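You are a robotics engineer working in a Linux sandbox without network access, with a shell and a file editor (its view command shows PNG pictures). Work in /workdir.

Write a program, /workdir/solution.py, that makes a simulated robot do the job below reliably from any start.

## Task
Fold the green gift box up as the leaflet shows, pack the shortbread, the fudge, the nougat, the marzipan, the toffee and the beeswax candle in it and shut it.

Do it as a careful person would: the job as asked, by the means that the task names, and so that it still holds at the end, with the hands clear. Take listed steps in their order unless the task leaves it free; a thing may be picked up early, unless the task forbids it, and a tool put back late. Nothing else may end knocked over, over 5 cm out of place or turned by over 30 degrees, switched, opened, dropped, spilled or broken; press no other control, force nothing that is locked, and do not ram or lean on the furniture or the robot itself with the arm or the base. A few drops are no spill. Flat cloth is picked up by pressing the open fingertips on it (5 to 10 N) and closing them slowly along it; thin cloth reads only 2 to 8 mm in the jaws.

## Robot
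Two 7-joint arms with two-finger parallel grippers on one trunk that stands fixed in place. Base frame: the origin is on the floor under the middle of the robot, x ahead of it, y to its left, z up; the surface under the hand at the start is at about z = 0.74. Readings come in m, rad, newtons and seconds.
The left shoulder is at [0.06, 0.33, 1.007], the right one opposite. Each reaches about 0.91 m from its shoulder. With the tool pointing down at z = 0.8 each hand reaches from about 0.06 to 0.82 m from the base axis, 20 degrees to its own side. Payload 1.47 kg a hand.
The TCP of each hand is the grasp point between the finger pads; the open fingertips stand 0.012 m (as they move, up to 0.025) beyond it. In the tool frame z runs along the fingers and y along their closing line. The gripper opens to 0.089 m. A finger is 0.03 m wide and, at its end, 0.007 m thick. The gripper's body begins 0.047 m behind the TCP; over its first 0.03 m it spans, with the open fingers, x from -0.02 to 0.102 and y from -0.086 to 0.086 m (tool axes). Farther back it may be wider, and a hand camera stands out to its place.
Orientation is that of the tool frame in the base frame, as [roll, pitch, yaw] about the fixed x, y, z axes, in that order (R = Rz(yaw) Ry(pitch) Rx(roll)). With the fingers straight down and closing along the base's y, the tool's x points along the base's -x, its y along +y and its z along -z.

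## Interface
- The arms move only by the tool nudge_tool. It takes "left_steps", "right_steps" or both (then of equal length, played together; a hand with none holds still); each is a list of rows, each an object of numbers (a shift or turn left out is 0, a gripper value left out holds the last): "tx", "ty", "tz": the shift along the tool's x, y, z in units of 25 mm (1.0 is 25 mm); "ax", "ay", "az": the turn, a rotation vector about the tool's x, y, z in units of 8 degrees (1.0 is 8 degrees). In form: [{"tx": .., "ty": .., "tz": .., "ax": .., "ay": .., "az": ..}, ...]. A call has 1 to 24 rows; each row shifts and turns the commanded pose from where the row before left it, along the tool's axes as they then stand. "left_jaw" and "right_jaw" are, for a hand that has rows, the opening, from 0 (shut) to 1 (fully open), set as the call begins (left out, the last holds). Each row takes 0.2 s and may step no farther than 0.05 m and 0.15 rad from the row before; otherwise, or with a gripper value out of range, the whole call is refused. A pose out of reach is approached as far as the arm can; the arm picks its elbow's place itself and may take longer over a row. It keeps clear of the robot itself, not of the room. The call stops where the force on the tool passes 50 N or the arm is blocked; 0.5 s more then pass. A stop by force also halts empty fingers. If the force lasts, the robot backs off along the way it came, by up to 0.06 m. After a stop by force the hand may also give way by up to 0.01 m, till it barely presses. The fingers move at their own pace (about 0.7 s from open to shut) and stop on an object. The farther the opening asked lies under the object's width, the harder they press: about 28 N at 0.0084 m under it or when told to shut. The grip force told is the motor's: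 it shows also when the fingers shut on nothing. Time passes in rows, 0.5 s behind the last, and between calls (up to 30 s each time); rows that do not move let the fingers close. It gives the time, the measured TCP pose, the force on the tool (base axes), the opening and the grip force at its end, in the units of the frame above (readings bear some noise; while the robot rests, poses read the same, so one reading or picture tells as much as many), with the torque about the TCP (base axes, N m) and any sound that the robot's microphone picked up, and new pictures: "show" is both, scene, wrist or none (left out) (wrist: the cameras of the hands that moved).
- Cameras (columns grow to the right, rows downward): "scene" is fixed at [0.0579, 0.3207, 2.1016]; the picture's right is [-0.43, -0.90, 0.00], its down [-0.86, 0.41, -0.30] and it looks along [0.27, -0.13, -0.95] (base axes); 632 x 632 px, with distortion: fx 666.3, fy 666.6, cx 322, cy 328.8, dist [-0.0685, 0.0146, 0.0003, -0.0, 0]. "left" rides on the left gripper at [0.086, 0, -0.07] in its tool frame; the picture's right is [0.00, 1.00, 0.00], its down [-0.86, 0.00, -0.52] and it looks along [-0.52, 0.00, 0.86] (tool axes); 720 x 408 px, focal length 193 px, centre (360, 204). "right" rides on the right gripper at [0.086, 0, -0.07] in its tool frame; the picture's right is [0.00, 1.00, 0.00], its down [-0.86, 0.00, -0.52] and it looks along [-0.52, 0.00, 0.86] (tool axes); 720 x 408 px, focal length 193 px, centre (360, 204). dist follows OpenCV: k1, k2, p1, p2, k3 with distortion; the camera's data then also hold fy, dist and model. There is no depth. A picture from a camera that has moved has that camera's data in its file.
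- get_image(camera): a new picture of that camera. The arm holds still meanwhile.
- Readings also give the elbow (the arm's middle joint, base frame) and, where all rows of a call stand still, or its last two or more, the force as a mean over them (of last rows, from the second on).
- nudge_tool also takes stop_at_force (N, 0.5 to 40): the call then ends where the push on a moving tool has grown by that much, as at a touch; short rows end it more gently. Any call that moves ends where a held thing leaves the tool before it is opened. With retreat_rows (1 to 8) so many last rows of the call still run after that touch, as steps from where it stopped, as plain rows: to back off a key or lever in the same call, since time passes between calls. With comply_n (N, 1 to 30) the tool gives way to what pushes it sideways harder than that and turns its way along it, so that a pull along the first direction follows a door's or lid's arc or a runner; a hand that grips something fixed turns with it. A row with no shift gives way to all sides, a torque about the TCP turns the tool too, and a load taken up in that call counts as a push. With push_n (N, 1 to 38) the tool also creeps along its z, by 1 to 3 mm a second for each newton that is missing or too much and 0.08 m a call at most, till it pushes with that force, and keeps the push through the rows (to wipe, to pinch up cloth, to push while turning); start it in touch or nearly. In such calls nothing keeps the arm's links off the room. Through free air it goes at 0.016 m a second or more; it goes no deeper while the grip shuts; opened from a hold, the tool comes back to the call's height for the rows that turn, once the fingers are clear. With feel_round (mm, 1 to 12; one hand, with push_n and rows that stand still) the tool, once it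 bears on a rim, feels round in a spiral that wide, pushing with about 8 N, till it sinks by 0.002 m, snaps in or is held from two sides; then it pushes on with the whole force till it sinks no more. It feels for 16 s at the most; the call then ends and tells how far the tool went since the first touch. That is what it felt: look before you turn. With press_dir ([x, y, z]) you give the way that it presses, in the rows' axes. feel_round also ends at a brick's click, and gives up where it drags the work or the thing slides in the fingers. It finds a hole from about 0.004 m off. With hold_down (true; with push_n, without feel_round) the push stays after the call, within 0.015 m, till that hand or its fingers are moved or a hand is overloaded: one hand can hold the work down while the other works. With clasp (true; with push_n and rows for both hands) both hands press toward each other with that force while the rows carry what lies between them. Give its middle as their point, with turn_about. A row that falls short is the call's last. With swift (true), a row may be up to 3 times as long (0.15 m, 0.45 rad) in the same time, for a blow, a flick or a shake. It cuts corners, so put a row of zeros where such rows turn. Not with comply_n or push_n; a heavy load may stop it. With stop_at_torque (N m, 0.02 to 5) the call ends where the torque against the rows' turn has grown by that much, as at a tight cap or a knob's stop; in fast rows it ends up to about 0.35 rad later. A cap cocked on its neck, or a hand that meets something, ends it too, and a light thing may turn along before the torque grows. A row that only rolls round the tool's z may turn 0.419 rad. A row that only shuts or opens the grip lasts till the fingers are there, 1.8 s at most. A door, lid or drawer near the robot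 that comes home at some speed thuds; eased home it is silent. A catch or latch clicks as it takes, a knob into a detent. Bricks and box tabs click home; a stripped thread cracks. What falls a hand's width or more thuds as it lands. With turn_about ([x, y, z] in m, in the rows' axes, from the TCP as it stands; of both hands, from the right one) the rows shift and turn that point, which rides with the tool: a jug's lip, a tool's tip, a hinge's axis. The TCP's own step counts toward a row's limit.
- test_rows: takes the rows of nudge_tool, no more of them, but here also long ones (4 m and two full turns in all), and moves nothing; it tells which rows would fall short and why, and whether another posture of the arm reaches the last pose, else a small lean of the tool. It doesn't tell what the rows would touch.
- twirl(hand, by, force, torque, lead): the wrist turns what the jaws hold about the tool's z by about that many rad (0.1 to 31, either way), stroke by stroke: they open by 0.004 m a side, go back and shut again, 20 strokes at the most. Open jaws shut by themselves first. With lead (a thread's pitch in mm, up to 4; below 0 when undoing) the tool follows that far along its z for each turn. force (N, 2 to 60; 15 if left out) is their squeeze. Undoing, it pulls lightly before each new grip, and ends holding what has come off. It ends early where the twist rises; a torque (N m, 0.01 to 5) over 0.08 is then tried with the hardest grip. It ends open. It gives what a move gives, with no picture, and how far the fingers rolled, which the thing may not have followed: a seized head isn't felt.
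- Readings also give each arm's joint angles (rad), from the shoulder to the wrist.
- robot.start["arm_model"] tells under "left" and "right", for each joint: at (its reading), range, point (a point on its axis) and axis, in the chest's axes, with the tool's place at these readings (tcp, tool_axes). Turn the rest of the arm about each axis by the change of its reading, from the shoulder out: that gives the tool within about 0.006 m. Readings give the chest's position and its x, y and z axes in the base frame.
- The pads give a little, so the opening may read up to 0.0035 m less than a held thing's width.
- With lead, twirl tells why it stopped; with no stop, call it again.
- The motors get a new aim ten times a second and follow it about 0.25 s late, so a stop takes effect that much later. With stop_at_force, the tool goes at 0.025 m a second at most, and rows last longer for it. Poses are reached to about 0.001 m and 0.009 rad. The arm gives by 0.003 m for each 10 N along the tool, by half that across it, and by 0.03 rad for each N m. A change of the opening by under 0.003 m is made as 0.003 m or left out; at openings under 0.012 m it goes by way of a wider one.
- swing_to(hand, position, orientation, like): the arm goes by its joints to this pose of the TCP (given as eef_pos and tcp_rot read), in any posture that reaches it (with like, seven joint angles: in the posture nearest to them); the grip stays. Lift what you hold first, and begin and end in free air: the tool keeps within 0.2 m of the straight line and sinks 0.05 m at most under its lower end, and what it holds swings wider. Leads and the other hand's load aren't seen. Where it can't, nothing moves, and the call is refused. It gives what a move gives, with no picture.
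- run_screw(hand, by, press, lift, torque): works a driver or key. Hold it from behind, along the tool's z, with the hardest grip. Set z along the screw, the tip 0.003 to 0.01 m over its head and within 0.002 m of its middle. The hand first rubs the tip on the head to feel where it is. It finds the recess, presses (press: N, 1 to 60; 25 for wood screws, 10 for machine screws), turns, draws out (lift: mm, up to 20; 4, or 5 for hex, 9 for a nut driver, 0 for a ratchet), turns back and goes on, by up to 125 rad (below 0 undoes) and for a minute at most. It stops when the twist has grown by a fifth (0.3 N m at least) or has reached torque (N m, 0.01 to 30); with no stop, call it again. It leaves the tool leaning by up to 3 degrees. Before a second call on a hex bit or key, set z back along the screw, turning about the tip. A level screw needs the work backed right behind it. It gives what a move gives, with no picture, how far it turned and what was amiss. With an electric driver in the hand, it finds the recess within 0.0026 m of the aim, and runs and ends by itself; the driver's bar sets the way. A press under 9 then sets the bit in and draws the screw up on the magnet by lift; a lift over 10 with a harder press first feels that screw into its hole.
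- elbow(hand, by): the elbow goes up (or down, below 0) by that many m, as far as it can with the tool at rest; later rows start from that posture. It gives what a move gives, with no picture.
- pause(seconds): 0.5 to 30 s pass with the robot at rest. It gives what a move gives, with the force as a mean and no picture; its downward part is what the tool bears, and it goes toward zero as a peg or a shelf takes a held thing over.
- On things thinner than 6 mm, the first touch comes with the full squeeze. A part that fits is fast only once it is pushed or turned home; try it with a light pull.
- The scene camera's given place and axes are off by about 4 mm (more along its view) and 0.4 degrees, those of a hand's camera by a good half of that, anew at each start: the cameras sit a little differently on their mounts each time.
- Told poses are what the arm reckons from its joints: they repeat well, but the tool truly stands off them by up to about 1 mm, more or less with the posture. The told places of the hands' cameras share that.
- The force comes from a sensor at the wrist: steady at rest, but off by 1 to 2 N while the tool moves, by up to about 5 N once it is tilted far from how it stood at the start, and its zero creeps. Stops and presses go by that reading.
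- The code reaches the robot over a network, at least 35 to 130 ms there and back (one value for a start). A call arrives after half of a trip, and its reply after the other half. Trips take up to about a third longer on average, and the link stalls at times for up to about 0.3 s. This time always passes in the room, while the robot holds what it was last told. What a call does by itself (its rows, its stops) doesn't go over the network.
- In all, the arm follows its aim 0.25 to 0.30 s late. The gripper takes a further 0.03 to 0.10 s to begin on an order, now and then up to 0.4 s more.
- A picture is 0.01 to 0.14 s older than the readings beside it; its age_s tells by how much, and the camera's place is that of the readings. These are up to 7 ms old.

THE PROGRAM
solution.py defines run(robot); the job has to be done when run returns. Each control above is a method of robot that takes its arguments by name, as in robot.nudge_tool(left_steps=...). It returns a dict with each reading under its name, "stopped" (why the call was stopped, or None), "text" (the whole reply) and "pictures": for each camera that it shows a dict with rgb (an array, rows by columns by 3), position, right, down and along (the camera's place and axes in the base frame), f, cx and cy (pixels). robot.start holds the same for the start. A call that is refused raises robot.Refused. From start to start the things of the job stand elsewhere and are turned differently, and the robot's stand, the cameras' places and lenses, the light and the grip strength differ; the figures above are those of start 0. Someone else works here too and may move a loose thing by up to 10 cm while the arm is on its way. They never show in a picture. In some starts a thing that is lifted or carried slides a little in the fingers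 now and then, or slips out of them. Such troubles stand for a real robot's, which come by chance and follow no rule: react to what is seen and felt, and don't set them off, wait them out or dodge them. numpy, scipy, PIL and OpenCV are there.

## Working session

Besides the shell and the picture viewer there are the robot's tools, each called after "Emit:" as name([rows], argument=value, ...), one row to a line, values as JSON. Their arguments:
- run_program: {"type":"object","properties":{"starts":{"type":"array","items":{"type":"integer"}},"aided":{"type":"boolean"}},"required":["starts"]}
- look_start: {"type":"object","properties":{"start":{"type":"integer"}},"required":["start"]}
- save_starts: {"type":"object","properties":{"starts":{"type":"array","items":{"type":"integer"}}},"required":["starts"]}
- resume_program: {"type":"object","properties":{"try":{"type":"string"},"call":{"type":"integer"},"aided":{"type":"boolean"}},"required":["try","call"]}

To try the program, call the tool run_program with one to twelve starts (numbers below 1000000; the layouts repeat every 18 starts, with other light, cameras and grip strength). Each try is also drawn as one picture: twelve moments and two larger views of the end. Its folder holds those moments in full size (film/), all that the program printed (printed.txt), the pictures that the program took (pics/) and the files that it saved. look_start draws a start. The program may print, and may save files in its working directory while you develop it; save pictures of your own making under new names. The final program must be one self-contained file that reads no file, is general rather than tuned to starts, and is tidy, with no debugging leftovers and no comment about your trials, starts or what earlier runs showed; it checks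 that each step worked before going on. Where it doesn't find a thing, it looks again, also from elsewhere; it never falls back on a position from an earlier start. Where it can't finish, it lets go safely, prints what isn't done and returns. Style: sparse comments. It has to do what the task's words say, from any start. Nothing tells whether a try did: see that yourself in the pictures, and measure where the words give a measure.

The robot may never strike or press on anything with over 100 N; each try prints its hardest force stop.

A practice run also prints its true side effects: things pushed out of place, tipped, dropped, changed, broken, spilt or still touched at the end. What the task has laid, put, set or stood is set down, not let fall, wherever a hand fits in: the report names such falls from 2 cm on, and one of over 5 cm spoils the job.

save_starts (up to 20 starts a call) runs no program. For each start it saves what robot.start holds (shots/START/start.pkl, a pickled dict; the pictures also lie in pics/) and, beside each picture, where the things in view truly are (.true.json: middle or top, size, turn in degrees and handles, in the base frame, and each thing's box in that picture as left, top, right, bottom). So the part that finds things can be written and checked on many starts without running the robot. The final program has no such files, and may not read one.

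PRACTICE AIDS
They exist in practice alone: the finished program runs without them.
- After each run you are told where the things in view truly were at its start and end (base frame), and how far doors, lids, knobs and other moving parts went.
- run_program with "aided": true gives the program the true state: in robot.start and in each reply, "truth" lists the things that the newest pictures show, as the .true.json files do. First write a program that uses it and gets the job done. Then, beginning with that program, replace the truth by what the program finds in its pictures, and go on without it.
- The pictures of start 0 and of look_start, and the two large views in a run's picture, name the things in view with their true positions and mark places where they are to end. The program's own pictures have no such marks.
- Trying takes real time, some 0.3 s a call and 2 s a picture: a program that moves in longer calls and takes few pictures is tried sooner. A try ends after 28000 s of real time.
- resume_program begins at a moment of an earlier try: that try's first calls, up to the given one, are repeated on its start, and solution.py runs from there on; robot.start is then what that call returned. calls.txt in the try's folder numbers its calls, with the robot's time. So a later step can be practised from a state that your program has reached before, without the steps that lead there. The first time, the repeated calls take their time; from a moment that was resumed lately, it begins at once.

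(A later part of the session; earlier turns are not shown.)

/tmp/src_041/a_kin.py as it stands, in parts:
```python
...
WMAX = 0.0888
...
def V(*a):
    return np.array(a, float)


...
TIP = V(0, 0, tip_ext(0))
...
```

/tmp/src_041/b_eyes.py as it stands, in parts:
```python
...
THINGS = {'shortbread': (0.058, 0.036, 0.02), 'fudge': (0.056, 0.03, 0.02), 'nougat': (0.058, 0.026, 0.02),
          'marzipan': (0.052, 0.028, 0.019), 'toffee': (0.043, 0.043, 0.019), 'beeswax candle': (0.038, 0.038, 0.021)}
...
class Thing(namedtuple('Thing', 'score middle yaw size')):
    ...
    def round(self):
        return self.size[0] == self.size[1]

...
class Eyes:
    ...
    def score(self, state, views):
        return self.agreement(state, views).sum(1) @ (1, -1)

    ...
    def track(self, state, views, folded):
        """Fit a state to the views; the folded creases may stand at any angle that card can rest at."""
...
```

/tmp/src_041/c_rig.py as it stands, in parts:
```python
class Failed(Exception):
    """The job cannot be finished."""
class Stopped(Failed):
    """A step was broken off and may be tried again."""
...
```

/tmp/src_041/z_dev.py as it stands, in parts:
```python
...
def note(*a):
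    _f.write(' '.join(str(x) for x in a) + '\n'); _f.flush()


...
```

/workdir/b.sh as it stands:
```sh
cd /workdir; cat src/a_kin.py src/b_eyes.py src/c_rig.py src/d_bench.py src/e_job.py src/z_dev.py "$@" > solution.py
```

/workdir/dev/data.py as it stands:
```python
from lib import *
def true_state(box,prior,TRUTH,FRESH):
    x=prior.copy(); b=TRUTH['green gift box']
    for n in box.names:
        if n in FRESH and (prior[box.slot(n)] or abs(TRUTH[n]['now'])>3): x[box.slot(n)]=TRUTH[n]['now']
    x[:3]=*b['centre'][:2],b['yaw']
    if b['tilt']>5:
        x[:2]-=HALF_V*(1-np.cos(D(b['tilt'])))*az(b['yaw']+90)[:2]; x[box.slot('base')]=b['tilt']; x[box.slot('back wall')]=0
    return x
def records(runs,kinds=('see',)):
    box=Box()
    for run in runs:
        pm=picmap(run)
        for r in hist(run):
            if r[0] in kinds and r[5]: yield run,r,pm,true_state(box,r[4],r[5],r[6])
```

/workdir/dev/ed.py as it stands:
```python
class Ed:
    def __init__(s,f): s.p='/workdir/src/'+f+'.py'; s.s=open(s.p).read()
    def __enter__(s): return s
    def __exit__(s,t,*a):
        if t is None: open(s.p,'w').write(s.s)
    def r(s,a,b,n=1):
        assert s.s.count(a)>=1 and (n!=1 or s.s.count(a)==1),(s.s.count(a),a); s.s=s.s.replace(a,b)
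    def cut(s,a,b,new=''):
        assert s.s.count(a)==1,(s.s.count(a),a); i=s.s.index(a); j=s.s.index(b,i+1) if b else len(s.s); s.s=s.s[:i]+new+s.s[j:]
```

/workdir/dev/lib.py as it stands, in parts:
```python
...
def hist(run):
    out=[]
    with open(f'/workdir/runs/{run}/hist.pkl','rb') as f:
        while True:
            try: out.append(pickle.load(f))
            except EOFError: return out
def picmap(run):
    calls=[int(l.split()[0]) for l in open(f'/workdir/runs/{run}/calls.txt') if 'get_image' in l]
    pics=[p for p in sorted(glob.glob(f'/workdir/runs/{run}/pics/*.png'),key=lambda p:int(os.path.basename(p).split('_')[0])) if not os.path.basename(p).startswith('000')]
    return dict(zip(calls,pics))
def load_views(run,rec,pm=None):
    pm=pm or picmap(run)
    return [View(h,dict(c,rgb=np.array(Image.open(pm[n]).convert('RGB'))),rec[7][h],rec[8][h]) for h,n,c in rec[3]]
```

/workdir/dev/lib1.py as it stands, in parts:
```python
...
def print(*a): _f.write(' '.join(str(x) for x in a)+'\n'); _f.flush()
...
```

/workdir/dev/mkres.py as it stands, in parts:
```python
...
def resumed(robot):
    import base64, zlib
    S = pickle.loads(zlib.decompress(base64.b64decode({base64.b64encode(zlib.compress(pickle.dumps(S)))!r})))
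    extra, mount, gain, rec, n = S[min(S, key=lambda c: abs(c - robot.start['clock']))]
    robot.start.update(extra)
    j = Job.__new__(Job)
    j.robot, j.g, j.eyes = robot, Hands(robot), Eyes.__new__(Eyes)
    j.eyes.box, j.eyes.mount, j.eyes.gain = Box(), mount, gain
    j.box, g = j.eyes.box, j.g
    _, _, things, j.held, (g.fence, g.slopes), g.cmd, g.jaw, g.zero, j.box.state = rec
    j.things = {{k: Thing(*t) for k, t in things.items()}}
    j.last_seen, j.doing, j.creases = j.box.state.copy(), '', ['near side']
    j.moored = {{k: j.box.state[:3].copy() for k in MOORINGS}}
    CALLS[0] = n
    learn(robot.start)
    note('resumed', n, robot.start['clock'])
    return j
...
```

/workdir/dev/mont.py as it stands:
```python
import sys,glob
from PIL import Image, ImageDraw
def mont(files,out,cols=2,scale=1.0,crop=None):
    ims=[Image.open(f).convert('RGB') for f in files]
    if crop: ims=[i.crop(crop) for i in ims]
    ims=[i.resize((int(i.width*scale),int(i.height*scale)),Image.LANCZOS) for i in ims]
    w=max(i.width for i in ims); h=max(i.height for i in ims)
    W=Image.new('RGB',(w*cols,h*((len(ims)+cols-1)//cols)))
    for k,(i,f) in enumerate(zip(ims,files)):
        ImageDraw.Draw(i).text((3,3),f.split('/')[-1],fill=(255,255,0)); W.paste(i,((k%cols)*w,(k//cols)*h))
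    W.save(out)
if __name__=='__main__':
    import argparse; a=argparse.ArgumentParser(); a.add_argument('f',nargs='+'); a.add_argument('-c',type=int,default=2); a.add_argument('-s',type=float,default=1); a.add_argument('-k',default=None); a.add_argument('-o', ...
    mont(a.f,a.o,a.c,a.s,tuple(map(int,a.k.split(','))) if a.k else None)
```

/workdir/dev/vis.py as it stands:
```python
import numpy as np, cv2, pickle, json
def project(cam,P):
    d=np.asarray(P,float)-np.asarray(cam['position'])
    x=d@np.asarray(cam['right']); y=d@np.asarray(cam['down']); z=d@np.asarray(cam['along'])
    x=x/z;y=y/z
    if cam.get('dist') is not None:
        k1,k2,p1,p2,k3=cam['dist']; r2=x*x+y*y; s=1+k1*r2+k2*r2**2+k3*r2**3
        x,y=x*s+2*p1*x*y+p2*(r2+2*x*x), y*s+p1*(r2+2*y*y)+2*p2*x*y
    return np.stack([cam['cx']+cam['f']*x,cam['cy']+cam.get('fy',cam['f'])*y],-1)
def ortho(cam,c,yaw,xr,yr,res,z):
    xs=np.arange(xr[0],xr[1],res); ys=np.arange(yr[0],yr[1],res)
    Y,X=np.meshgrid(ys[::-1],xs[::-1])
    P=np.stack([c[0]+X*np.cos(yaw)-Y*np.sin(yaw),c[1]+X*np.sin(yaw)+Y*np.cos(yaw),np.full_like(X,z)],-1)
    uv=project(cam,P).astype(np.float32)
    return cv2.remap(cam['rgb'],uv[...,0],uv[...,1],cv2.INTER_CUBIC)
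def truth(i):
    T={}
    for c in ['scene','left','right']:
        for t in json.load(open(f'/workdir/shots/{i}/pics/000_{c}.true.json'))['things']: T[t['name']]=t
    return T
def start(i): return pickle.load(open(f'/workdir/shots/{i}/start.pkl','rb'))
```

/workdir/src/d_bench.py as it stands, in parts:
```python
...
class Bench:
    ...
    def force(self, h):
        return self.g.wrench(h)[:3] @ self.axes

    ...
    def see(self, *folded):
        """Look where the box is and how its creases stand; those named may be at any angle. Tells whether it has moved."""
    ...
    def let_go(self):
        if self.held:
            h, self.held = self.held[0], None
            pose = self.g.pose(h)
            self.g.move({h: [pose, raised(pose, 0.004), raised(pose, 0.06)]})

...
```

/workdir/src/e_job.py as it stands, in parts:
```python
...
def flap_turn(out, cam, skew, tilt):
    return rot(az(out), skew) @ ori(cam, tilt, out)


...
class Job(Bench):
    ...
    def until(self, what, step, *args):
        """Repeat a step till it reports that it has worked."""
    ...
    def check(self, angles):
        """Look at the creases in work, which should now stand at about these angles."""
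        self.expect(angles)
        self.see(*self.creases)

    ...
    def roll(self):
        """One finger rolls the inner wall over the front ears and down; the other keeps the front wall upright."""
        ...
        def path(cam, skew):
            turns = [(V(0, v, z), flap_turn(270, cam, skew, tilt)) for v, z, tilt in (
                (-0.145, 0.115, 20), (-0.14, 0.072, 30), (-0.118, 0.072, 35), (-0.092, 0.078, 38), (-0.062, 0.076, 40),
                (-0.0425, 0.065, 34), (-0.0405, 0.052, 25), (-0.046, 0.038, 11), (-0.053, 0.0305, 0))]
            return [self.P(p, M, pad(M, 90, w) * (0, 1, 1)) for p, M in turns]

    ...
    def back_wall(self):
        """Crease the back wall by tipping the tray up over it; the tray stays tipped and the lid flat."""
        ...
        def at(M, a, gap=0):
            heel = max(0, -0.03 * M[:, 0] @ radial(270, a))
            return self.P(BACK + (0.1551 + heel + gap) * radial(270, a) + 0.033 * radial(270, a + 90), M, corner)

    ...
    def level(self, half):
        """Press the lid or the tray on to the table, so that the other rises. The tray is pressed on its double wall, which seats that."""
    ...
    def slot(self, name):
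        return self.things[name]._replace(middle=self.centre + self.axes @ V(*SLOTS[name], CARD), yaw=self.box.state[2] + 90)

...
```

```bash
cd /workdir; awk '/STEP locking the front wall/{f=1} /STEP seating/{f=0} f' runs/041_start35/log.txt | cut -c1-170; cat dev/pic.py; ls runs/043_start35/ runs/043_start35/film; head -3 runs/043_start35/calls.txt; tail -1 runs/043_start35/calls.txt; ls runs/043_start35/pics | head -30
```

```text
STEP locking the front wall ()
arrange right score 1.00 cost 0.00 0.00 moves 1 hold (0, 0.05, 0.003) 90.0 [-20.  14.   0.]
#149 see () t=263.7 agree=[245.  22.] d=[0.4 0.2 0. ] err [0.8 1.  0.6] fw=47 wt=5 iw=31 ns=80 nfe=80? nbe=80 fs=80 ffe=83? fbe=86(-3)
#149 hold t=263.7 l p=[ 1.4 47.8  0.8] F=[ 0.1  4.3 23.8]  fbe=86 fs=80 fw=47 iw=31 nbe=80 ns=80 wt=5
#154 roll t=273.6 r p=[  0.9 -43.8  42.9] F=[-1.7  3.4 15.6]  fbe=86 ffe=89 fw=89 iw=100 nbe=80 nfe=90 wt=13
#157 roll t=279.9 r p=[  0.6 -45.6  37.9] F=[-0.6  5.8  9. ]  fbe=86 ffe=90 fw=89 iw=107 nbe=80 nfe=90 wt=14
#158 w 0.03 0.0333 9.2 t=281.4 r p=[  0.7 -63.   34.8] F=[-1.5  3.1 11.8]  
#159 w 0.021 0.028 23.8 t=282.7 r p=[  0.9 -65.3  34.1] F=[-5.4 -2.4 19.6]  
#160 w 0.013 0.0234 23.4 t=284.7 r p=[  1.  -67.8  31.9] F=[-3.7 -1.2 18.7]  
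#162 w 0 0.0189 20.9 t=286.6 r p=[  1.1 -69.7  28.1] F=[-3.7 -2.  15.2]  fbe=86 ffe=90 fw=90 iw=126 nbe=80 nfe=90 wt=30
#163 w 0.02 0.022 5.2 t=288.0 r p=[  0.7 -68.   22.9] F=[-0.4 -0.8  3.8]  
#164 w 0.02 0.022 4.9 t=290.8 r p=[-43.1 -69.8  15.1] F=[ 7.2 -1.3  5. ]  
#166 w 0 0.0095 27.9 t=292.6 r p=[-44.4 -75.3  11.6] F=[ 3.8 -3.4  4.1]  fbe=86 fw=91 iw=122 nbe=80 nfe=90 ns=88 wt=57
#167 w 0.0125 0.0143 4.4 t=295.2 r p=[-46.6 -73.2  12.2] F=[ 3.4 -1.7  2.8]  
#170 see () t=296.7 agree=[152.  10.] d=[-13.2  -0.3  -0.1] err [-0.4  0.8  0.5] fw=90 wt=53(+4) iw=121 ns=88 nfe=90 nbe=79? fs=88? ffe=90 fbe=86
arrange left score 0.46 cost 0.00 0 moves 1 10.0
#173 press 0.003 t=318.2 l p=[ 82.8 -72.3  53.5] F=[-3.9  0.7 12.8]  
#174 press 0.008 t=319.3 l p=[ 82.8 -71.9  52.7] F=[-6.7  0.3 22.8]  
   stopped: stopped in row 2 (right hand): the held thing left the tool; the commanded pose is now the measured one
#176 press 0.012 t=322.6 l p=[ 83.4 -70.8  51.8] F=[-6.4 -1.8 29.6]  
#177 press 0.015 t=323.7 l p=[ 83.5 -70.7  51.7] F=[-8.1 -2.2 35.9]  
#178 w 0.016 0.0164 0.0 t=325.2 r p=[-49.2 -72.   11.9] F=[ 0.4 -0.1  0.3]  
#180 w 0 0.0091 28.2 t=326.5 r p=[-49.5 -73.8  11.4] F=[-0.5  0.8  0.8]  ffe=90 fs=88 fw=90 iw=109 nbe=80 nfe=90 ns=88 wt=72
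#180 L t=326.5 l p=[ 83.9 -70.2  51.6] F=[-8.2 -1.  34.4]  ffe=90 fs=88 fw=90 iw=109 nbe=80 nfe=90 ns=88 wt=72
   | heard: click, click
#181 w 0.016 0.0161 0.0 t=327.9 r p=[-49.1 -72.4  11.4] F=[ 0.5 -0.3  0.3]  
#183 w 0 0.0095 28.0 t=329.3 r p=[-49.5 -73.1  11.4] F=[-0.6  0.3  2. ]  ffe=90 fs=89 fw=90 iw=96 nbe=80 nfe=90 ns=89 wt=84
#183 L t=329.3 l p=[ 84.2 -69.7  50.3] F=[-7.  -1.  31.4]  ffe=90 fs=89 fw=90 iw=96 nbe=80 nfe=90 ns=89 wt=84
#184 w 0.016 0.0164 0.0 t=330.8 r p=[-49.1 -72.2  11.3] F=[ 0.8 -0.3  0.5]  
#186 w 0 0.0091 28.5 t=332.1 r p=[-49.3 -72.9  11.3] F=[-0.5 -0.6  3.5]  ffe=90 fs=89 fw=90 iw=94 nbe=80 nfe=90 ns=89 wt=86
#186 L t=332.1 l p=[ 84.5 -69.5  50.1] F=[-6.1 -1.3 30.4]  ffe=90 fs=89 fw=90 iw=94 nbe=80 nfe=90 ns=89 wt=86
#187 w 0.016 0.0164 0.1 t=333.7 r p=[-49.  -73.1  11.2] F=[ 0.6 -0.1  0.4]  
#192 see ('front wall', 'inner wall') t=338.8 agree=[264.  21.] d=[-0.8  1.6 -0.2] err [-0.2  0.4  0.3] fw=89 wt=86(-4) iw=93(+5) ns=89 nfe=90 nbe=80 fs=89 ffe=90 fbe=84?
import sys,glob,os
run=sys.argv[1]
calls=[int(l.split()[0]) for l in open(f'/workdir/runs/{run}/calls.txt') if 'get_image' in l]
pics=[p for p in sorted(glob.glob(f'/workdir/runs/{run}/pics/*.png'),key=lambda p:int(os.path.basename(p).split('_')[0])) if not os.path.basename(p).startswith('000')]
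m=dict(zip(calls[-len(pics):],pics))
print(' '.join(m[int(a)] for a in sys.argv[2:]))
runs/043_start35/:
calls.txt
film
film.png
hist.pkl
log.txt
pics
printed.txt
solution.py

runs/043_start35/film:
00_0s.png
01_26s.png
02_61s.png
03_86s.png
04_109s.png
05_142s.png
06_191s.png
07_242s.png
08_316s.png
09_398s.png
10_521s.png
11_630s.png
1 1.3 s nudge_tool
2 6.7 s swing_to
3 12.3 s swing_to
380 630.4 s get_image
252_right.json
252_right.png
256_left.json
256_left.png
257_right.json
257_right.png
261_left.json
261_left.png
262_right.json
262_right.png
266_right.json
266_right.png
270_left.json
270_left.png
271_right.json
271_right.png
272_left.json
272_left.png
274_right.json
274_right.png
277_left.json
277_left.png
278_right.json
278_right.png
281_left.json
281_left.png
282_right.json
282_right.png
287_right.json
287_right.png
```

```bash
cd /workdir; python dev/mont.py $(python dev/pic.py 043_start35 248 253) $(python dev/pic.py 041_start35 157 162) -c 2 -k 120,0,600,408 -s 1.4
```

```text
(no output)
```

View /workdir/pics/m.png

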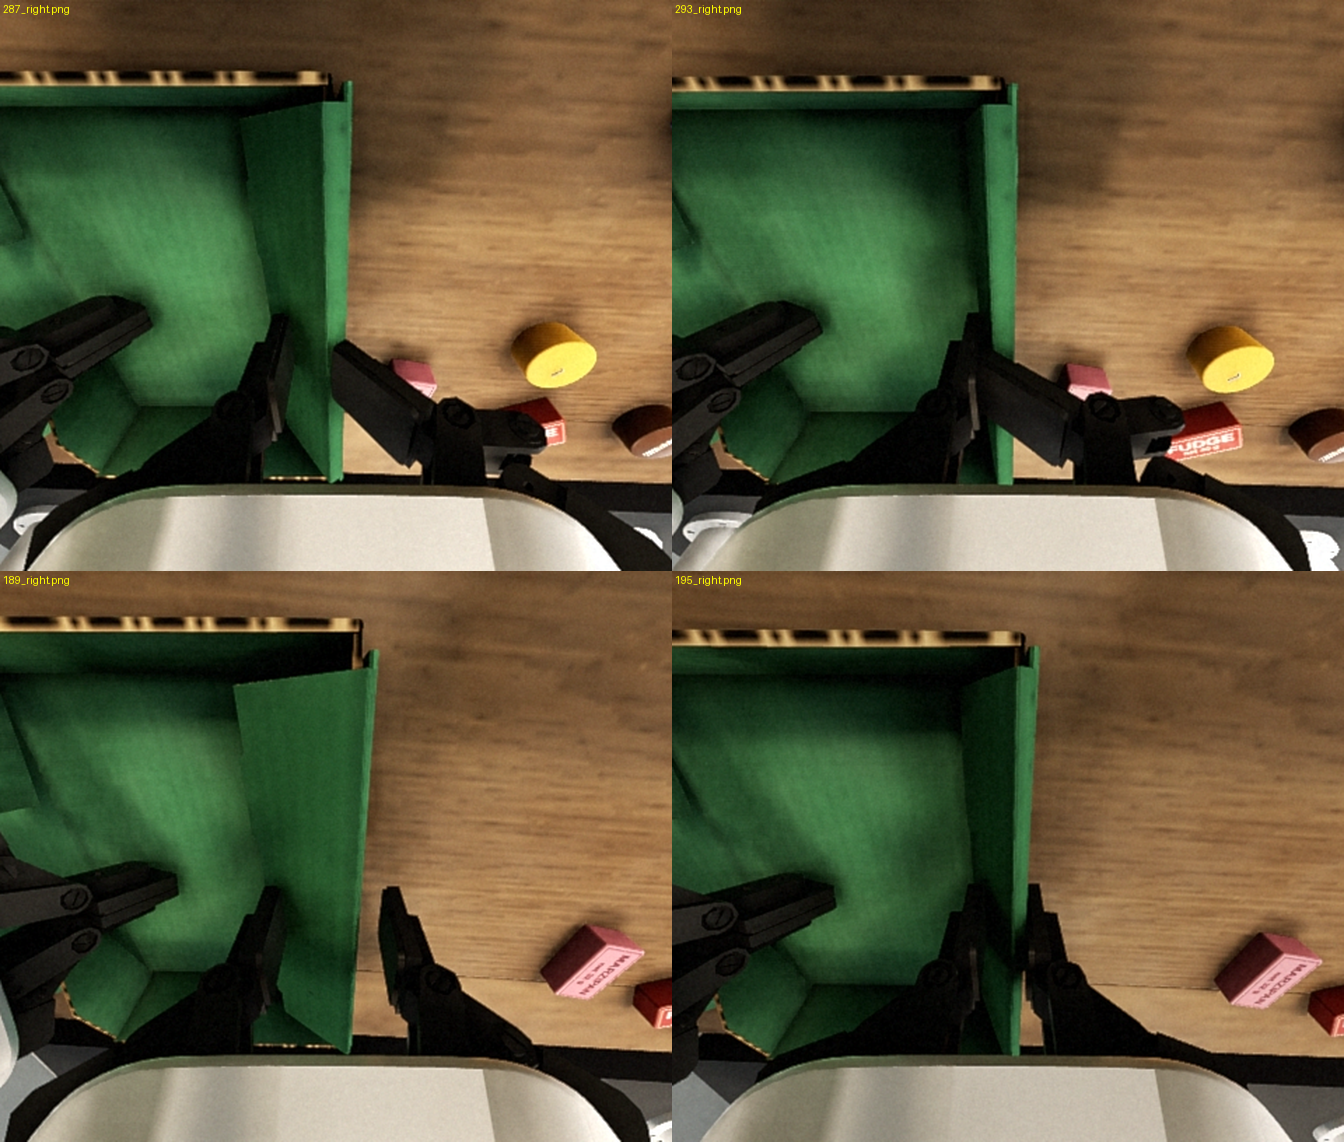

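```bash
cd /workdir; python - <<'E'
import sys; sys.path.insert(0,'/workdir/dev')
from ed import Ed
with Ed('e_job') as e:
    e.r('''        """Sweep an ear round; low down, so that the side does not give way instead."""
        end, out = 'far' if su > 0 else 'near', 90 - 90 * su
''','''        """Sweep an ear round; low down, so that the side does not give way instead."""
        end, out = 'far' if su > 0 else 'near', 90 - 90 * su
        # A back ear that springs back much beyond square digs into the back wall as that rises.
        most = 174 if sv > 0 else 163
''')
    e.r("for a in (-58, -20, 20, 60, 110, 163)]","for a in (-58, -20, 20, 60, 110, most)]")
    e.r("np.linspace(-38, 163, 11)] + [at(163)]}","np.linspace(-38, most, 11)] + [at(most)] * 2}")
    e.r('''        def path(cam, skew):
            turns = [(V(0, v, z), flap_turn(270, cam, skew, tilt)) for v, z, tilt in (
                (-0.145, 0.115, 20), (-0.14, 0.072, 30), (-0.118, 0.072, 35), (-0.092, 0.078, 38), (-0.062, 0.076, 40),
''','''        def path(cam, skew):
            turns = [(V(0, v, z), flap_turn(270, cam, skew, tilt)) for v, z, tilt in approach + (
''')
    e.r('''0.043, ('front wall', 'inner wall')
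''','''0.043, ('front wall', 'inner wall')
        approach = (-0.145, 0.115, 20), (-0.14, 0.072, 30), (-0.118, 0.072, 35), (-0.092, 0.078, 38), (-0.062, 0.076, 40)
        if sum(box[name] for name in SPRUNG) > 132:
            approach = (-0.12, 0.115, 20), (-0.1, 0.06, 38), (-0.08, 0.058, 40), (-0.066, 0.059, 40), (-0.054, 0.063, 40)
''')
    e.r("for ease in ([], way[7:3:-1], way[7:3:-1]):","for ease in [[]] + [way[7:3:-1]] * 3:")
    e.r("[2] < 0.039:","[2] < 0.0365:")
    e.r('''class Job(Bench):
    locked = False

''','''class Job(Bench):
''')
    e.r("self.see(*self.creases, *['front wall'] * self.locked)","self.see(*self.creases)")
    e.r('''                if self.locked and self.box['front wall'] < 70:
                    self.locked = False
                    self.check({'wall top': 45, 'inner wall': 69})
''','''                if self.sprung():
                    self.locked = False
''')
    e.r("(R, 270, 0.1503, 0.0494, 36) if tray else (L, 90, 0.125, 0.0015, 5)","(R, 270, 0.1503, 0.0494, 36 if self.locked else 5) if tray else (L, 90, 0.125, 0.0015, 5)")
    e.r('''        if self.box['base'] > 8:
            self.level('base')
''','''        if any(map(self.packed, THINGS)):
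            raise Failed('the packed things are in the way')
        if self.box['base'] > 8:
            self.level('base')
''')
with Ed('d_bench') as e:
    e.r('''

class Bench:''','''
SPRUNG = {'front wall': 52, 'wall top': 47, 'inner wall': 70}


class Bench:''')
    e.r("V(0.47, 0.14, 8))}\n\nSPRUNG","V(0.47, 0.14, 8))}\nSPRUNG")
    e.r("        self.moored = {}\n","        self.moored, self.locked = {}, False\n")
    e.r('''            self.seen(folded, views, state)  # DEV
''','''            if self.locked:
                sprung = state.copy()
                sprung[[box.slot(name) for name in SPRUNG]] = list(SPRUNG.values())
                state = max(state, eyes.track(sprung, views, ()), key=lambda s: eyes.score(s, views) + 20 * (s is state))
            self.seen(folded, views, state)  # DEV
''')
    e.r('''                return moved
            self.let_go()
''','''                return moved
            folded = box.names
            self.let_go()
''')
    e.r('''        if self.see():
            raise Stopped('the box has moved')
''','''        if self.see() or self.sprung():
            raise Stopped('the box has moved or sprung open')

    def sprung(self):
        return self.locked and self.box['front wall'] < 70
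''')
    e.r("jaw={h: min(WMAX, w + 0.015 * (w > 0.002))})","jaw={h: np.clip(w + 0.015, 0.04, WMAX) * (w > 0.002)})")
E
cat dev/tsee.py
```

```text
import sys; sys.path.insert(0,'/workdir/dev')
from data import *
import time
def short(n): return n if ' ' not in n else ''.join(w[0] for w in n.split()) + ('g' if 'wing' in n else '')
def one(run):
    out=[]; E=Eyes(start(0)); box=E.box
    for _,r,pm,x in records([run]):
        if r[2]=='survey' or r[1]>LIM.get(run,999): continue
        views=load_views(run,r,pm); E.mount=r[7]; prior=r[4].copy()
        for n in r[2]:
            if 'side' in n and len(r[2])==1:
                for e in(' front ear',' back ear'): prior[box.slot(n.split()[0]+e)]=-37
        box.state=prior; t=time.time(); st=E.track(prior,views,r[2]); e=st-x; ag=E.agreement(st,views).sum(1)
        ang=' '.join(f'{short(n)}={x[i]:.0f}({e[i]:+.0f})' for n in box.names for i in [box.slot(n)] if abs(e[i])>4.5 and (n in r[6] or n=='base'))
        out.append((run,r[1],r[2],ag,e[:3]*(1000,1000,1),ang,time.time()-t))
    return out
LIM={'038_start8':150,'038_start1':140,'038_start7':165,'038_start12':165}
if __name__=='__main__':
    from multiprocessing import Pool
    runs=sys.argv[1:] or [f'038_start{i}' for i in(13,3,1,7,8,12)]
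    with Pool(2) as p: R_=sum(p.map(one,runs,1),[])
    for r in R_:
        if np.abs(r[4][:2]).max()>2.2 or abs(r[4][2])>.8 or r[5] or r[3][0]<3*r[3][1]: print(r[0][4:],r[1],r[2],r[3].round(),r[4].round(1),r[5])
    e=np.array([r[4] for r in R_]); print(len(e),'rms',np.sqrt((np.clip(e,-5,5)**2).mean(0)),'t',np.mean([r[6] for r in R_]),'ratio',np.median([r[3][1]/r[3][0] for r in R_]))
```

```bash
cd /workdir; cat > dev/tsprung.py <<'E'
import sys; sys.path.insert(0,'/workdir/dev')
from lib import *
SPRUNG = {'front wall': 52, 'wall top': 47, 'inner wall': 70}
def one(run):
    out=[]; E=Eyes(start(0)); box=E.box; pm=picmap(run)
    for r in hist(run):
        if r[0]!='see' or r[2]=='survey' or r[4][box.slot('front wall')]<75 or r[4][box.slot('wall top')]<65: continue
        views=load_views(run,r,pm); E.mount=r[7]; box.state=r[4].copy()
        st=E.track(box.state,views,r[2]); sp=st.copy(); sp[[box.slot(n) for n in SPRUNG]]=list(SPRUNG.values()); sp=E.track(sp,views,())
        out.append((r[1],round(E.score(sp,views)-E.score(st,views)),r[5]['front wall']['now']<70))
    return run,sorted([d for _,d,t in out if not t])[-5:],[(n,d) for n,d,t in out if t]
if __name__=='__main__':
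    from multiprocessing import Pool
    with Pool(2) as p:
        for x in p.imap(one,sys.argv[1:]): print(x,flush=True)
E
export OMP_NUM_THREADS=1; time python dev/tsprung.py 041_start4 040_start21 041_start{21,24,26,28,33,34,35,36,41,47}
```

```text
('041_start4', [-36, -32, -32, -32, -25], [(261, 25), (266, -1), (270, 0), (284, 0), (289, 0), (294, -1), (308, 0), (313, 0), (318, -1), (330, 1), (336, -7), (342, 74), (346, 31)])
('040_start21', [-206, -70, -65, -61, -48], [(240, 129)])
('041_start21', [0, 0, 0, 0, 3], [])
('041_start24', [0, 0, 0, 2, 2], [])
('041_start26', [0, 0, 0, 1, 1], [])
('041_start28', [0, 0, 0, 2, 9], [])
('041_start33', [-1, -1, -1, 0, 4], [])
('041_start34', [0, 0, 1, 1, 4], [])
('041_start35', [0, 0, 1, 2, 2], [])
('041_start36', [0, 0, 1, 1, 3], [])
('041_start41', [0, 0, 0, 1, 3], [])
('041_start47', [0, 0, 1, 1, 3], [])
real	0m51.738s
user	1m32.124s
sys	0m0.799s
```

```bash
cd /workdir; sed -i 's/eyes.score(s, views) + 20 \* (s is state)/eyes.score(s, views) + 16 * (s is state)/' src/d_bench.py; sed -n 232,237p runs/043_start35/calls.txt; python dev/mkres.py 043_start35:235; cat > /tmp/x.py <<'E'


def run(robot):
    j = resumed(robot); g = j.g
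    j.until('ear', j.ear, -1, 1)
    for i in range(2):
        if j.roll(): break
    else: return
    j.until('seating the front wall', j.level, 'base')
    move = g.move
    def staged(paths, **kw):
        if R in paths and len(paths[R]) == 20 and not kw:
            P = paths[R]
            for a, b in ((0, 3), (3, 9), (9, 15), (15, 17), (17, 18), (18, 19), (19, 20)):
                move({R: P[a:b]}); j.rep(R, f'tip {(b - 1) * 92 / 19:.0f}', V(-0.015, 0, TIP[2]), snap=True); note('   L', j.force(L))
        else:
            return move(paths, **kw)
    g.move = lambda paths, *a, **kw: move(paths, *a, **kw) if a else staged(paths, **kw)
    j.back_wall()
E
sh b.sh /tmp/res.py /tmp/x.py; python -c "import solution"
```

```text
232 393.5 s get_image
233 393.7 s get_image
234 398.4 s get_image
235 398.5 s get_image
236 401.3 s nudge_tool
237 405.4 s nudge_tool
```

Emit:
resume_program(try="043_start35", call=235, aided=true)

```text
start 35: the program crashed; ended at 399 s after 0 calls; force stops 1, the hardest at 50 N; side effects: none; picture: runs/044_start35/film.png
truly, at the start (base frame, m): green gift box middle [0.4, 0.229, 0.741], turned 2.0 degrees; shortbread middle [0.398, -0.234, 0.75], turned 108.0 degrees; green gift box inside top [0.4, 0.23, 0.743], turned 2.0 degrees; fudge middle [0.319, -0.107, 0.75], turned -61.0 degrees; nougat middle [0.514, -0.124, 0.75], turned 62.0 degrees; marzipan middle [0.348, -0.012, 0.749], turned 172.0 degrees; toffee middle [0.322, -0.212, 0.749], turned 161.0 degrees; beeswax candle middle [0.395, -0.095, 0.75], turned 140.0 degrees; brushroll leaflet middle [0.666, -0.126, 0.873], turned 91.0 degrees; orange flat plug middle [0.433, -0.292, 0.745], turned -89.0 degrees; orange round plug middle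 [0.434, -0.338, 0.746], turned -89.0 degrees; green gift box front wall middle [0.404, 0.128, 0.741], turned to -0.0 degrees (shut 90.0, open 0.0); green gift box wall top middle [0.405, 0.101, 0.741], turned to -0.0 degrees (shut 90.0, open 0.0); green gift box right side middle [0.521, 0.233, 0.741], turned to 0.0 degrees (shut 90.0, open 0.0); green gift box inner wall middle [0.406, 0.074, 0.741], turned to -0.0 degrees (shut 90.0, open 0.0); green gift box right front ear middle [0.525, 0.131, 0.741], turned to -0.0 degrees (shut 90.0, open 0.0)
truly, at the end (base frame, m): green gift box middle [0.413, 0.112, 0.741], turned 4.0 degrees; green gift box inside top [0.413, 0.114, 0.743], turned 4.0 degrees; fudge middle [0.319, -0.107, 0.75], turned -61.0 degrees; nougat middle [0.514, -0.124, 0.75], turned 62.0 degrees; marzipan middle [0.348, -0.012, 0.749], turned 172.0 degrees; toffee middle [0.322, -0.212, 0.749], turned 161.0 degrees; green gift box inner wall middle [0.418, 0.031, 0.791], turned to 69.0 degrees (shut 90.0, open 0.0); green gift box wall top middle [0.42, 0.007, 0.783], turned to 48.0 degrees (shut 90.0, open 0.0); green gift box lid middle [0.399, 0.307, 0.757], turned to -0.2 degrees (shut 90.0, open 0.0); green gift box front wall middle [0.419, 0.021, 0.761], turned to 51.8 degrees (shut 90.0, open 0.0); green gift box back wall middle [0.406, 0.213, 0.745], turned to 7.7 degrees (shut 90.0, open 0.0); green gift box left front ear middle [0.35, 0.032, 0.767], turned to 85.5 degrees (shut 90.0, open 0.0); green gift box left back ear middle [0.337, 0.185, 0.767], turned to 80.1 degrees (shut 90.0, open 0.0); green gift box right back ear middle [0.478, 0.192, 0.767], turned to 85.5 degrees (shut 90.0, open 0.0); green gift box left lid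 wing middle [0.289, 0.303, 0.758], turned to 0.0 degrees (shut 90.0, open 0.0); green gift box right lid wing middle [0.509, 0.318, 0.758], turned to 0.1 degrees (shut 90.0, open 0.0)
truly, parts that move: green gift box front wall turns from 90 (shut) to 0 (open) degrees: -0 at the start, -0 to 90.5 on the way, 51.8 at the end; green gift box wall top turns from 90 (shut) to 0 (open) degrees: -0 at the start, -0 to 87.9 on the way, 48 at the end; green gift box right side turns from 90 (shut) to 0 (open) degrees: 0 at the start, 0 to 89.2 on the way, 87.5 at the end; green gift box inner wall turns from 90 (shut) to 0 (open) degrees: -0 at the start, -0 to 91.2 on the way, 69 at the end; green gift box right front ear turns from 90 (shut) to 0 (open) degrees: -0 at the start, -0 to -0 on the way, -0 at the end; green gift box left side turns from 90 (shut) to 0 (open) degrees: 89.2 at the start, 87.7 to 89.2 on the way, 87.7 at the end; green gift box right back ear turns from 90 (shut) to 0 (open) degrees: 86 at the start, 85.5 to 86 on the way, 85.5 at the end; green gift box left back ear turns from 90 (shut) to 0 (open) degrees: 79.9 at the start, 79.9 to 82.1 on the way, 80.1 at the end
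Traceback (most recent call last):
  File "solution.py", line 1706, in run
    j.until('ear', j.ear, -1, 1)
    ~~~~~~~^^^^^^^^^^^^^^^^^^^^^
  File "solution.py", line 1109, in until
    if self.sprung():
       ~~~~~~~~~~~^^
  File "solution.py", line 973, in sprung
    return self.locked and self.box['front wall'] < 70
           ^^^^^^^^^^^
AttributeError: 'Job' object has no attribute 'locked'. Did you mean: 'packed'?
```

```bash
cd /workdir; cut -c1-170 $(ls -d runs/*_start35 | tail -1)/log.txt
```

```text
resumed 235 398.5
STEP ear (-1,)
```

```bash
cd /workdir; sed -i "s/    CALLS\[0\] = n/    CALLS[0] = n; j.locked = j.box['front wall'] > 80/" dev/mkres.py; python dev/mkres.py 043_start35:235; sh b.sh /tmp/res.py /tmp/x.py; python -c "import solution"
```

```text
(no output)
```

Emit:
resume_program(try="043_start35", call=235, aided=true)

```text
start 35: the program ran to its end; ended at 524 s after 103 calls; force stops 0; side effects: gift box back is still touched; picture: runs/045_start35/film.png
truly, at the start (base frame, m): green gift box middle [0.4, 0.229, 0.741], turned 2.0 degrees; shortbread middle [0.398, -0.234, 0.75], turned 108.0 degrees; green gift box inside top [0.4, 0.23, 0.743], turned 2.0 degrees; fudge middle [0.319, -0.107, 0.75], turned -61.0 degrees; nougat middle [0.514, -0.124, 0.75], turned 62.0 degrees; marzipan middle [0.348, -0.012, 0.749], turned 172.0 degrees; toffee middle [0.322, -0.212, 0.749], turned 161.0 degrees; beeswax candle middle [0.395, -0.095, 0.75], turned 140.0 degrees; brushroll leaflet middle [0.666, -0.126, 0.873], turned 91.0 degrees; orange flat plug middle [0.433, -0.292, 0.745], turned -89.0 degrees; orange round plug middle [0.434, -0.338, 0.746], turned -89.0 degrees; green gift box front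 wall middle [0.404, 0.128, 0.741], turned to -0.0 degrees (shut 90.0, open 0.0); green gift box wall top middle [0.405, 0.101, 0.741], turned to -0.0 degrees (shut 90.0, open 0.0); green gift box right side middle [0.521, 0.233, 0.741], turned to 0.0 degrees (shut 90.0, open 0.0); green gift box inner wall middle [0.406, 0.074, 0.741], turned to -0.0 degrees (shut 90.0, open 0.0); green gift box right front ear middle [0.525, 0.131, 0.741], turned to -0.0 degrees (shut 90.0, open 0.0)
truly, at the end (base frame, m): green gift box middle [0.411, 0.13, 0.79], turned 3.0 degrees; green gift box inside top [0.411, 0.132, 0.79], turned 3.0 degrees; fudge middle [0.319, -0.107, 0.75], turned -61.0 degrees; nougat middle [0.514, -0.124, 0.75], turned 62.0 degrees; marzipan middle [0.348, -0.012, 0.749], turned 172.0 degrees; toffee middle [0.322, -0.212, 0.749], turned 161.0 degrees; green gift box back wall middle [0.407, 0.214, 0.741], turned to 39.3 degrees (shut 90.0, open 0.0); green gift box right back ear middle [0.477, 0.208, 0.761], turned to 85.5 degrees (shut 90.0, open 0.0); green gift box left back ear middle [0.338, 0.199, 0.762], turned to 88.2 degrees (shut 90.0, open 0.0); green gift box wall top middle [0.413, 0.104, 0.874], turned to 87.3 degrees (shut 90.0, open 0.0); green gift box lid middle [0.401, 0.309, 0.742], turned to 0.5 degrees (shut 90.0, open 0.0); green gift box front wall middle [0.414, 0.086, 0.857], turned to 89.4 degrees (shut 90.0, open 0.0); green gift box inner wall middle [0.413, 0.092, 0.853], turned to 91.8 degrees (shut 90.0, open 0.0); green gift box left front ear middle [0.346, 0.085, 0.855], turned to 89.6 degrees (shut 90.0, open 0.0); green gift box right side middle [0.507, 0.151, 0.809], turned to 89.1 degrees (shut 90.0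, open 0.0); green gift box left side middle [0.314, 0.14, 0.809], turned to 89.1 degrees (shut 90.0, open 0.0)
truly, parts that move: green gift box front wall turns from 90 (shut) to 0 (open) degrees: -0 at the start, -0 to 90.4 on the way, 89.4 at the end; green gift box wall top turns from 90 (shut) to 0 (open) degrees: -0 at the start, -0 to 88 on the way, 87.3 at the end; green gift box right side turns from 90 (shut) to 0 (open) degrees: 0 at the start, 0 to 89.2 on the way, 89.1 at the end; green gift box inner wall turns from 90 (shut) to 0 (open) degrees: -0 at the start, -0 to 111.1 on the way, 91.8 at the end; green gift box right front ear turns from 90 (shut) to 0 (open) degrees: -0 at the start, -0 to 89.9 on the way, 89.6 at the end; green gift box lid turns from 90 (shut) to 0 (open) degrees: -0.2 at the start, -0.8 to 0.5 on the way, 0.5 at the end; green gift box back wall turns from 90 (shut) to 0 (open) degrees: 7.7 at the start, 3.5 to 90.6 on the way, 39.3 at the end; green gift box left front ear turns from 90 (shut) to 0 (open) degrees: 85.5 at the start, 84.5 to 89.9 on the way, 89.6 at the end
```

```bash
cd /workdir; cut -c1-170 $(ls -d runs/*_start35 | tail -1)/log.txt
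```

```text
resumed 235 398.5
STEP ear (-1,)
arrange right score 1.00 cost 0.07 0.15 moves 2 hold (0.04, 0.15, 0.003) 90.0 [-25.   0.   0.]
#239 see () t=405.0 agree=[210.  25.] d=[-0.5 -0.4 -0.2] err [-0.9 -1.1 -0.1] base=0 fw=51? wt=46? iw=69 bw=8 ns=88 nfe=86(+4) nbe=80(-4) fs=88 ffe=90? fbe=86
#241 hold t=408.4 l p=[ 40.2 150.1   2.2] F=[ 1.7 -0.5 20. ]  
#243 see () t=408.4 agree=[163.  17.] d=[ 0.2 -0.1  0. ] err [-0.7 -1.6 -0.1] base=7 fw=52? wt=48? iw=69 bw=0 ns=88 nfe=86(+4) nbe=80(-4) fs=88 ffe=90? fbe=86
ear -1 1 -45.0 [ -0. -10.   0.]
#245 ear t=413.8 r p=[-71.5  35.2  21.9] F=[ 0.8 -0.2 -0.1]  
#248 see ('near back ear', 'near side') t=416.5 agree=[150.   6.] d=[0.2 0.6 0. ] err [-0.4 -1.6 -0.1] base=8 fw=52? wt=48? iw=68 bw=5(-5) ns=86 nfe=85(+4) nbe=89 fs=88 f
arrange right score 1.00 cost 0.00 0.15 moves 2 hold (0, 0.05, 0.003) 90.0 [-25.   0.   0.]
#253 see () t=424.2 agree=[254.  36.] d=[0.1 1.5 0.1] err [-0.3  0.9  0. ] base=6(-6) fw=52 wt=48 iw=68(+3) bw=7 ns=86 nfe=84(+5) nbe=89 fs=88 ffe=85(+5) fbe=86
#255 hold t=427.5 l p=[-0.1 49.8  2.4] F=[ 0.7 -0.3 21.3]  
#257 see () t=427.5 agree=[177.  21.] d=[ 0.2 -0.2  0. ] err [-0.1  0.7  0. ] base=0 fw=52 wt=48 iw=68 bw=7 ns=86 nfe=89? nbe=89 fs=88 ffe=90? fbe=86(-3)
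#262 roll t=435.8 r p=[  1.2 -46.6  35.5] F=[-0.1  6.1  3.9]  bw=7 fbe=86 ffe=89 fw=82 iw=89 nbe=89 nfe=89 wt=40
#263 w 0.03 0.0301 0.5 t=437.3 r p=[  1.  -68.5  27.7] F=[-0.2  0.9  2.1]  
#264 w 0.021 0.0213 0.8 t=438.6 r p=[  0.8 -70.1  23.7] F=[0.5 0.5 2.4]  
#265 w 0.013 0.014 1.2 t=439.9 r p=[  1.  -71.9  22.1] F=[1.2 0.3 2.4]  
#267 w 0 0.0091 27.7 t=441.2 r p=[  0.9 -73.8  21.1] F=[ 1.1 -2.6  4.5]  bw=7 fbe=86 ffe=90 fw=90 iw=111 nbe=89 nfe=90 wt=69
#268 w 0.02 0.0206 1.6 t=442.6 r p=[  0.2 -69.6  22.8] F=[-1.6 -1.3  0.7]  
#269 w 0.02 0.0206 1.7 t=444.9 r p=[-48.9 -68.7  12.8] F=[ 2.5 -1.6  1.7]  
#271 w 0 0.0091 28.1 t=446.2 r p=[-49.2 -73.6  11.5] F=[ 1.2 -2.8  1.9]  bw=7 fbe=86 fw=90 iw=110 nbe=89 nfe=90 ns=89 wt=70
#272 w 0.0125 0.0129 1.8 t=447.8 r p=[-49.3 -72.   12.1] F=[0.9 0.  0.5]  
#275 see () t=449.3 agree=[139.  21.] d=[-1.   0.2 -0.1] err [-0.1  0.9 -0. ] base=0 fw=90 wt=69(-12) iw=106(+14) bw=7 ns=89 nfe=90 nbe=89 fs=88? ffe=90? fbe=86(-3)
arrange left score 0.91 cost 0.23 0 moves 1 145.0
#278 press 0.003 t=456.6 l p=[ 80.6 -71.1  51.1] F=[-1.7 -0.1  5.9]  
#279 press 0.008 t=457.6 l p=[ 80.7 -71.1  50.6] F=[-4.6 -0.9 14.2]  
#280 press 0.012 t=458.7 l p=[ 80.9 -71.3  50.3] F=[-6.6 -0.2 21.9]  
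#281 press 0.015 t=459.8 l p=[ 80.9 -71.2  50.2] F=[-9.1 -0.6 27.9]  
#282 press 0.018 t=460.9 l p=[ 80.9 -71.3  50.1] F=[-10.4  -0.3  33.4]  
#283 w 0.016 0.0157 0.0 t=462.2 r p=[-49.2 -71.5  12.5] F=[ 0.7 -0.4  0.6]  
#285 w 0 0.0091 27.6 t=463.5 r p=[-49.3 -72.8  12.1] F=[ 0.7 -1.3  1.9]  ffe=90 fs=89 fw=90 iw=106 nbe=89 nfe=90 ns=89 wt=75
#285 L t=463.5 l p=[ 81.3 -70.3  49.5] F=[-9.7  0.6 32.7]  ffe=90 fs=89 fw=90 iw=106 nbe=89 nfe=90 ns=89 wt=75
   | heard: click, click
#286 w 0.016 0.0164 0.1 t=464.9 r p=[-49.6 -70.9  12.3] F=[ 0.6 -0.4  0.5]  
#288 w 0 0.0095 27.9 t=466.2 r p=[-49.7 -73.   11.9] F=[-1.2 -1.5  4.1]  ffe=90 fs=89 fw=90 iw=93 nbe=89 nfe=90 ns=89 wt=88
#288 L t=466.2 l p=[ 81.7 -69.9  48.2] F=[-8.6  0.2 29.7]  ffe=90 fs=89 fw=90 iw=93 nbe=89 nfe=90 ns=89 wt=88
#289 w 0.016 0.0164 0.0 t=467.8 r p=[-49.6 -71.6  12.3] F=[ 0.5 -0.2  0.6]  
#291 w 0 0.0095 27.7 t=469.9 r p=[-49.5 -72.6  12.3] F=[-2.2 -1.5  5.7]  ffe=90 fs=89 fw=90 iw=93 nbe=89 nfe=90 ns=89 wt=88
#291 L t=469.9 l p=[ 82.  -70.   48.1] F=[-8.1 -0.4 29.2]  ffe=90 fs=89 fw=90 iw=93 nbe=89 nfe=90 ns=89 wt=88
#292 w 0.016 0.0164 0.0 t=471.5 r p=[-49.2 -72.   11.5] F=[ 0.6 -0.3  0.5]  
#297 see ('front wall', 'inner wall') t=476.7 agree=[165.  11.] d=[ 0.1  1.7 -0.4] err [-0.9  0.6  0.6] base=-1 fw=89 wt=87(-5) iw=92(+6) bw=8? ns=89 nfe=90 nbe=89 fs=89 
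STEP seating the front wall ('base',)
arrange left score 0.81 cost 0.00 0 moves 1 66.0
arrange right score 1.00 cost 0.00 0 moves 1 -90.0
#301 see () t=485.5 agree=[177.   7.] d=[ 0.9 -0.3 -0.3] err [-0.   0.3  0.2] base=0 fw=89 wt=87(-5) iw=92(+6) bw=8 ns=89 nfe=90 nbe=89 fs=89 ffe=90? fbe=85
#304 ridge t=490.5 r p=[  1.2 -72.7  50.4] F=[ 1.4  2.1 31.9]  bw=8 fbe=85 fs=89 fw=90 iw=92 nbe=89 nfe=90 ns=89 wt=88
#307 see ('base', 'back wall') t=492.2 agree=[188.  10.] d=[-0.9 -0.5 -0.3] err [ 0.1  0.8 -0.1] base=0 fw=89(-4) wt=88(-6) iw=92(+6) bw=8 ns=89 nfe=90 nbe=89 fs=89 ffe=9
straighten right [ 1.2   0.28 -0.43  1.99  0.14  0.91  2.22]
arrange right score 0.87 cost 0.00 0.16 moves 2 hold (0, 0.112, 0.003) 120.0 [-33.   0.   0.]
#312 see () t=499.7 agree=[201.  37.] d=[ 0.4 -0.6  0.3] err [0.4 0.3 0.2] base=0 fw=89(-4) wt=88 iw=92(+6) bw=8 ns=91? nfe=90 nbe=89 fs=90? ffe=90? fbe=85
#314 hold t=503.1 l p=[  0.1 112.2   0.6] F=[ 1.9 -0.5 19.7]  
#315 hold t=503.9 l p=[ -0.  112.2   0.5] F=[ 2.3 -1.2 28.9]  
#317 see () t=503.9 agree=[159.  13.] d=[ 0.2 -1.3  0.1] err [ 0.6 -1.3  0.4] base=8 fw=89(-4) wt=88 iw=92(+6) bw=0 ns=90? nfe=90 nbe=89 fs=89 ffe=90? fbe=85
#319 bear t=507.0 r p=[ -1.3 -71.5  52.9] F=[-0.4 -3.2  1.1]  
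#321 tip 10 t=508.3 r p=[ -1.2 -61.7  75.1] F=[-0.7 -2.8  0.5]  bw=17 fbe=85 fs=89 fw=90 iw=92 nbe=89 nfe=90 ns=89 wt=88
   L [ 2.525 -1.35  28.6  ]
#323 tip 39 t=510.3 r p=[ -1.2 -13.6 129.5] F=[ 1.1 -3.1  1.9]  bw=43 fbe=86 fs=89 fw=90 iw=92 nbe=88 nfe=90 ns=89 wt=87
   L [ 2.431 -1.245 28.8  ]
#325 tip 68 t=512.4 r p=[ -1.1  54.  156.9] F=[ 1.1 -2.2  4.2]  bw=70 fbe=88 fs=89 fw=90 iw=92 nbe=88 nfe=90 ns=89 wt=87
   L [ 2.237 -1.133 29.2  ]
#327 tip 77 t=513.7 r p=[ -1.2  77.1 163.1] F=[ 1.4 -2.2  5.6]  bw=79 fbe=89 fs=89 fw=89 iw=92 nbe=89 nfe=90 ns=89 wt=87
   L [ 2.42  -1.444 28.9  ]
#329 tip 82 t=514.8 r p=[ -0.9  89.1 164.8] F=[ 0.9 -1.8  5.7]  bw=83 fbe=89 fs=89 fw=89 iw=92 nbe=89 nfe=90 ns=89 wt=87
   L [ 2.237 -1.133 29.3  ]
#331 tip 87 t=515.8 r p=[ -0.9 102.1 165.8] F=[ 0.9 -1.1  5.7]  bw=88 fbe=89 fs=89 fw=89 iw=92 nbe=89 nfe=90 ns=89 wt=87
   L [ 2.214 -1.532 28.9  ]
#333 tip 92 t=516.9 r p=[ -1.  109.6 165.7] F=[ -2.8 -11.6   9.6]  bw=89 fbe=90 fs=89 fw=89 iw=92 nbe=90 nfe=90 ns=89 wt=87
   L [ 2.178  1.275 27.3  ]
#334 tipped t=516.9 r p=[ -1.  109.6 165.7] F=[ -2.8 -11.6   9.6]  bw=89 fbe=90 fs=89 fw=89 iw=92 nbe=90 nfe=90 ns=89 wt=87
#338 see ('base', 'back wall') t=523.2 agree=[164.  13.] d=[-0.9  0.5 -0.3] err [-0.1 -0.5  0. ] base=39 fw=89(-6) wt=87 iw=92(+6) ns=89 nfe=90 nbe=88 fs=89 ffe=90? fbe=8
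```

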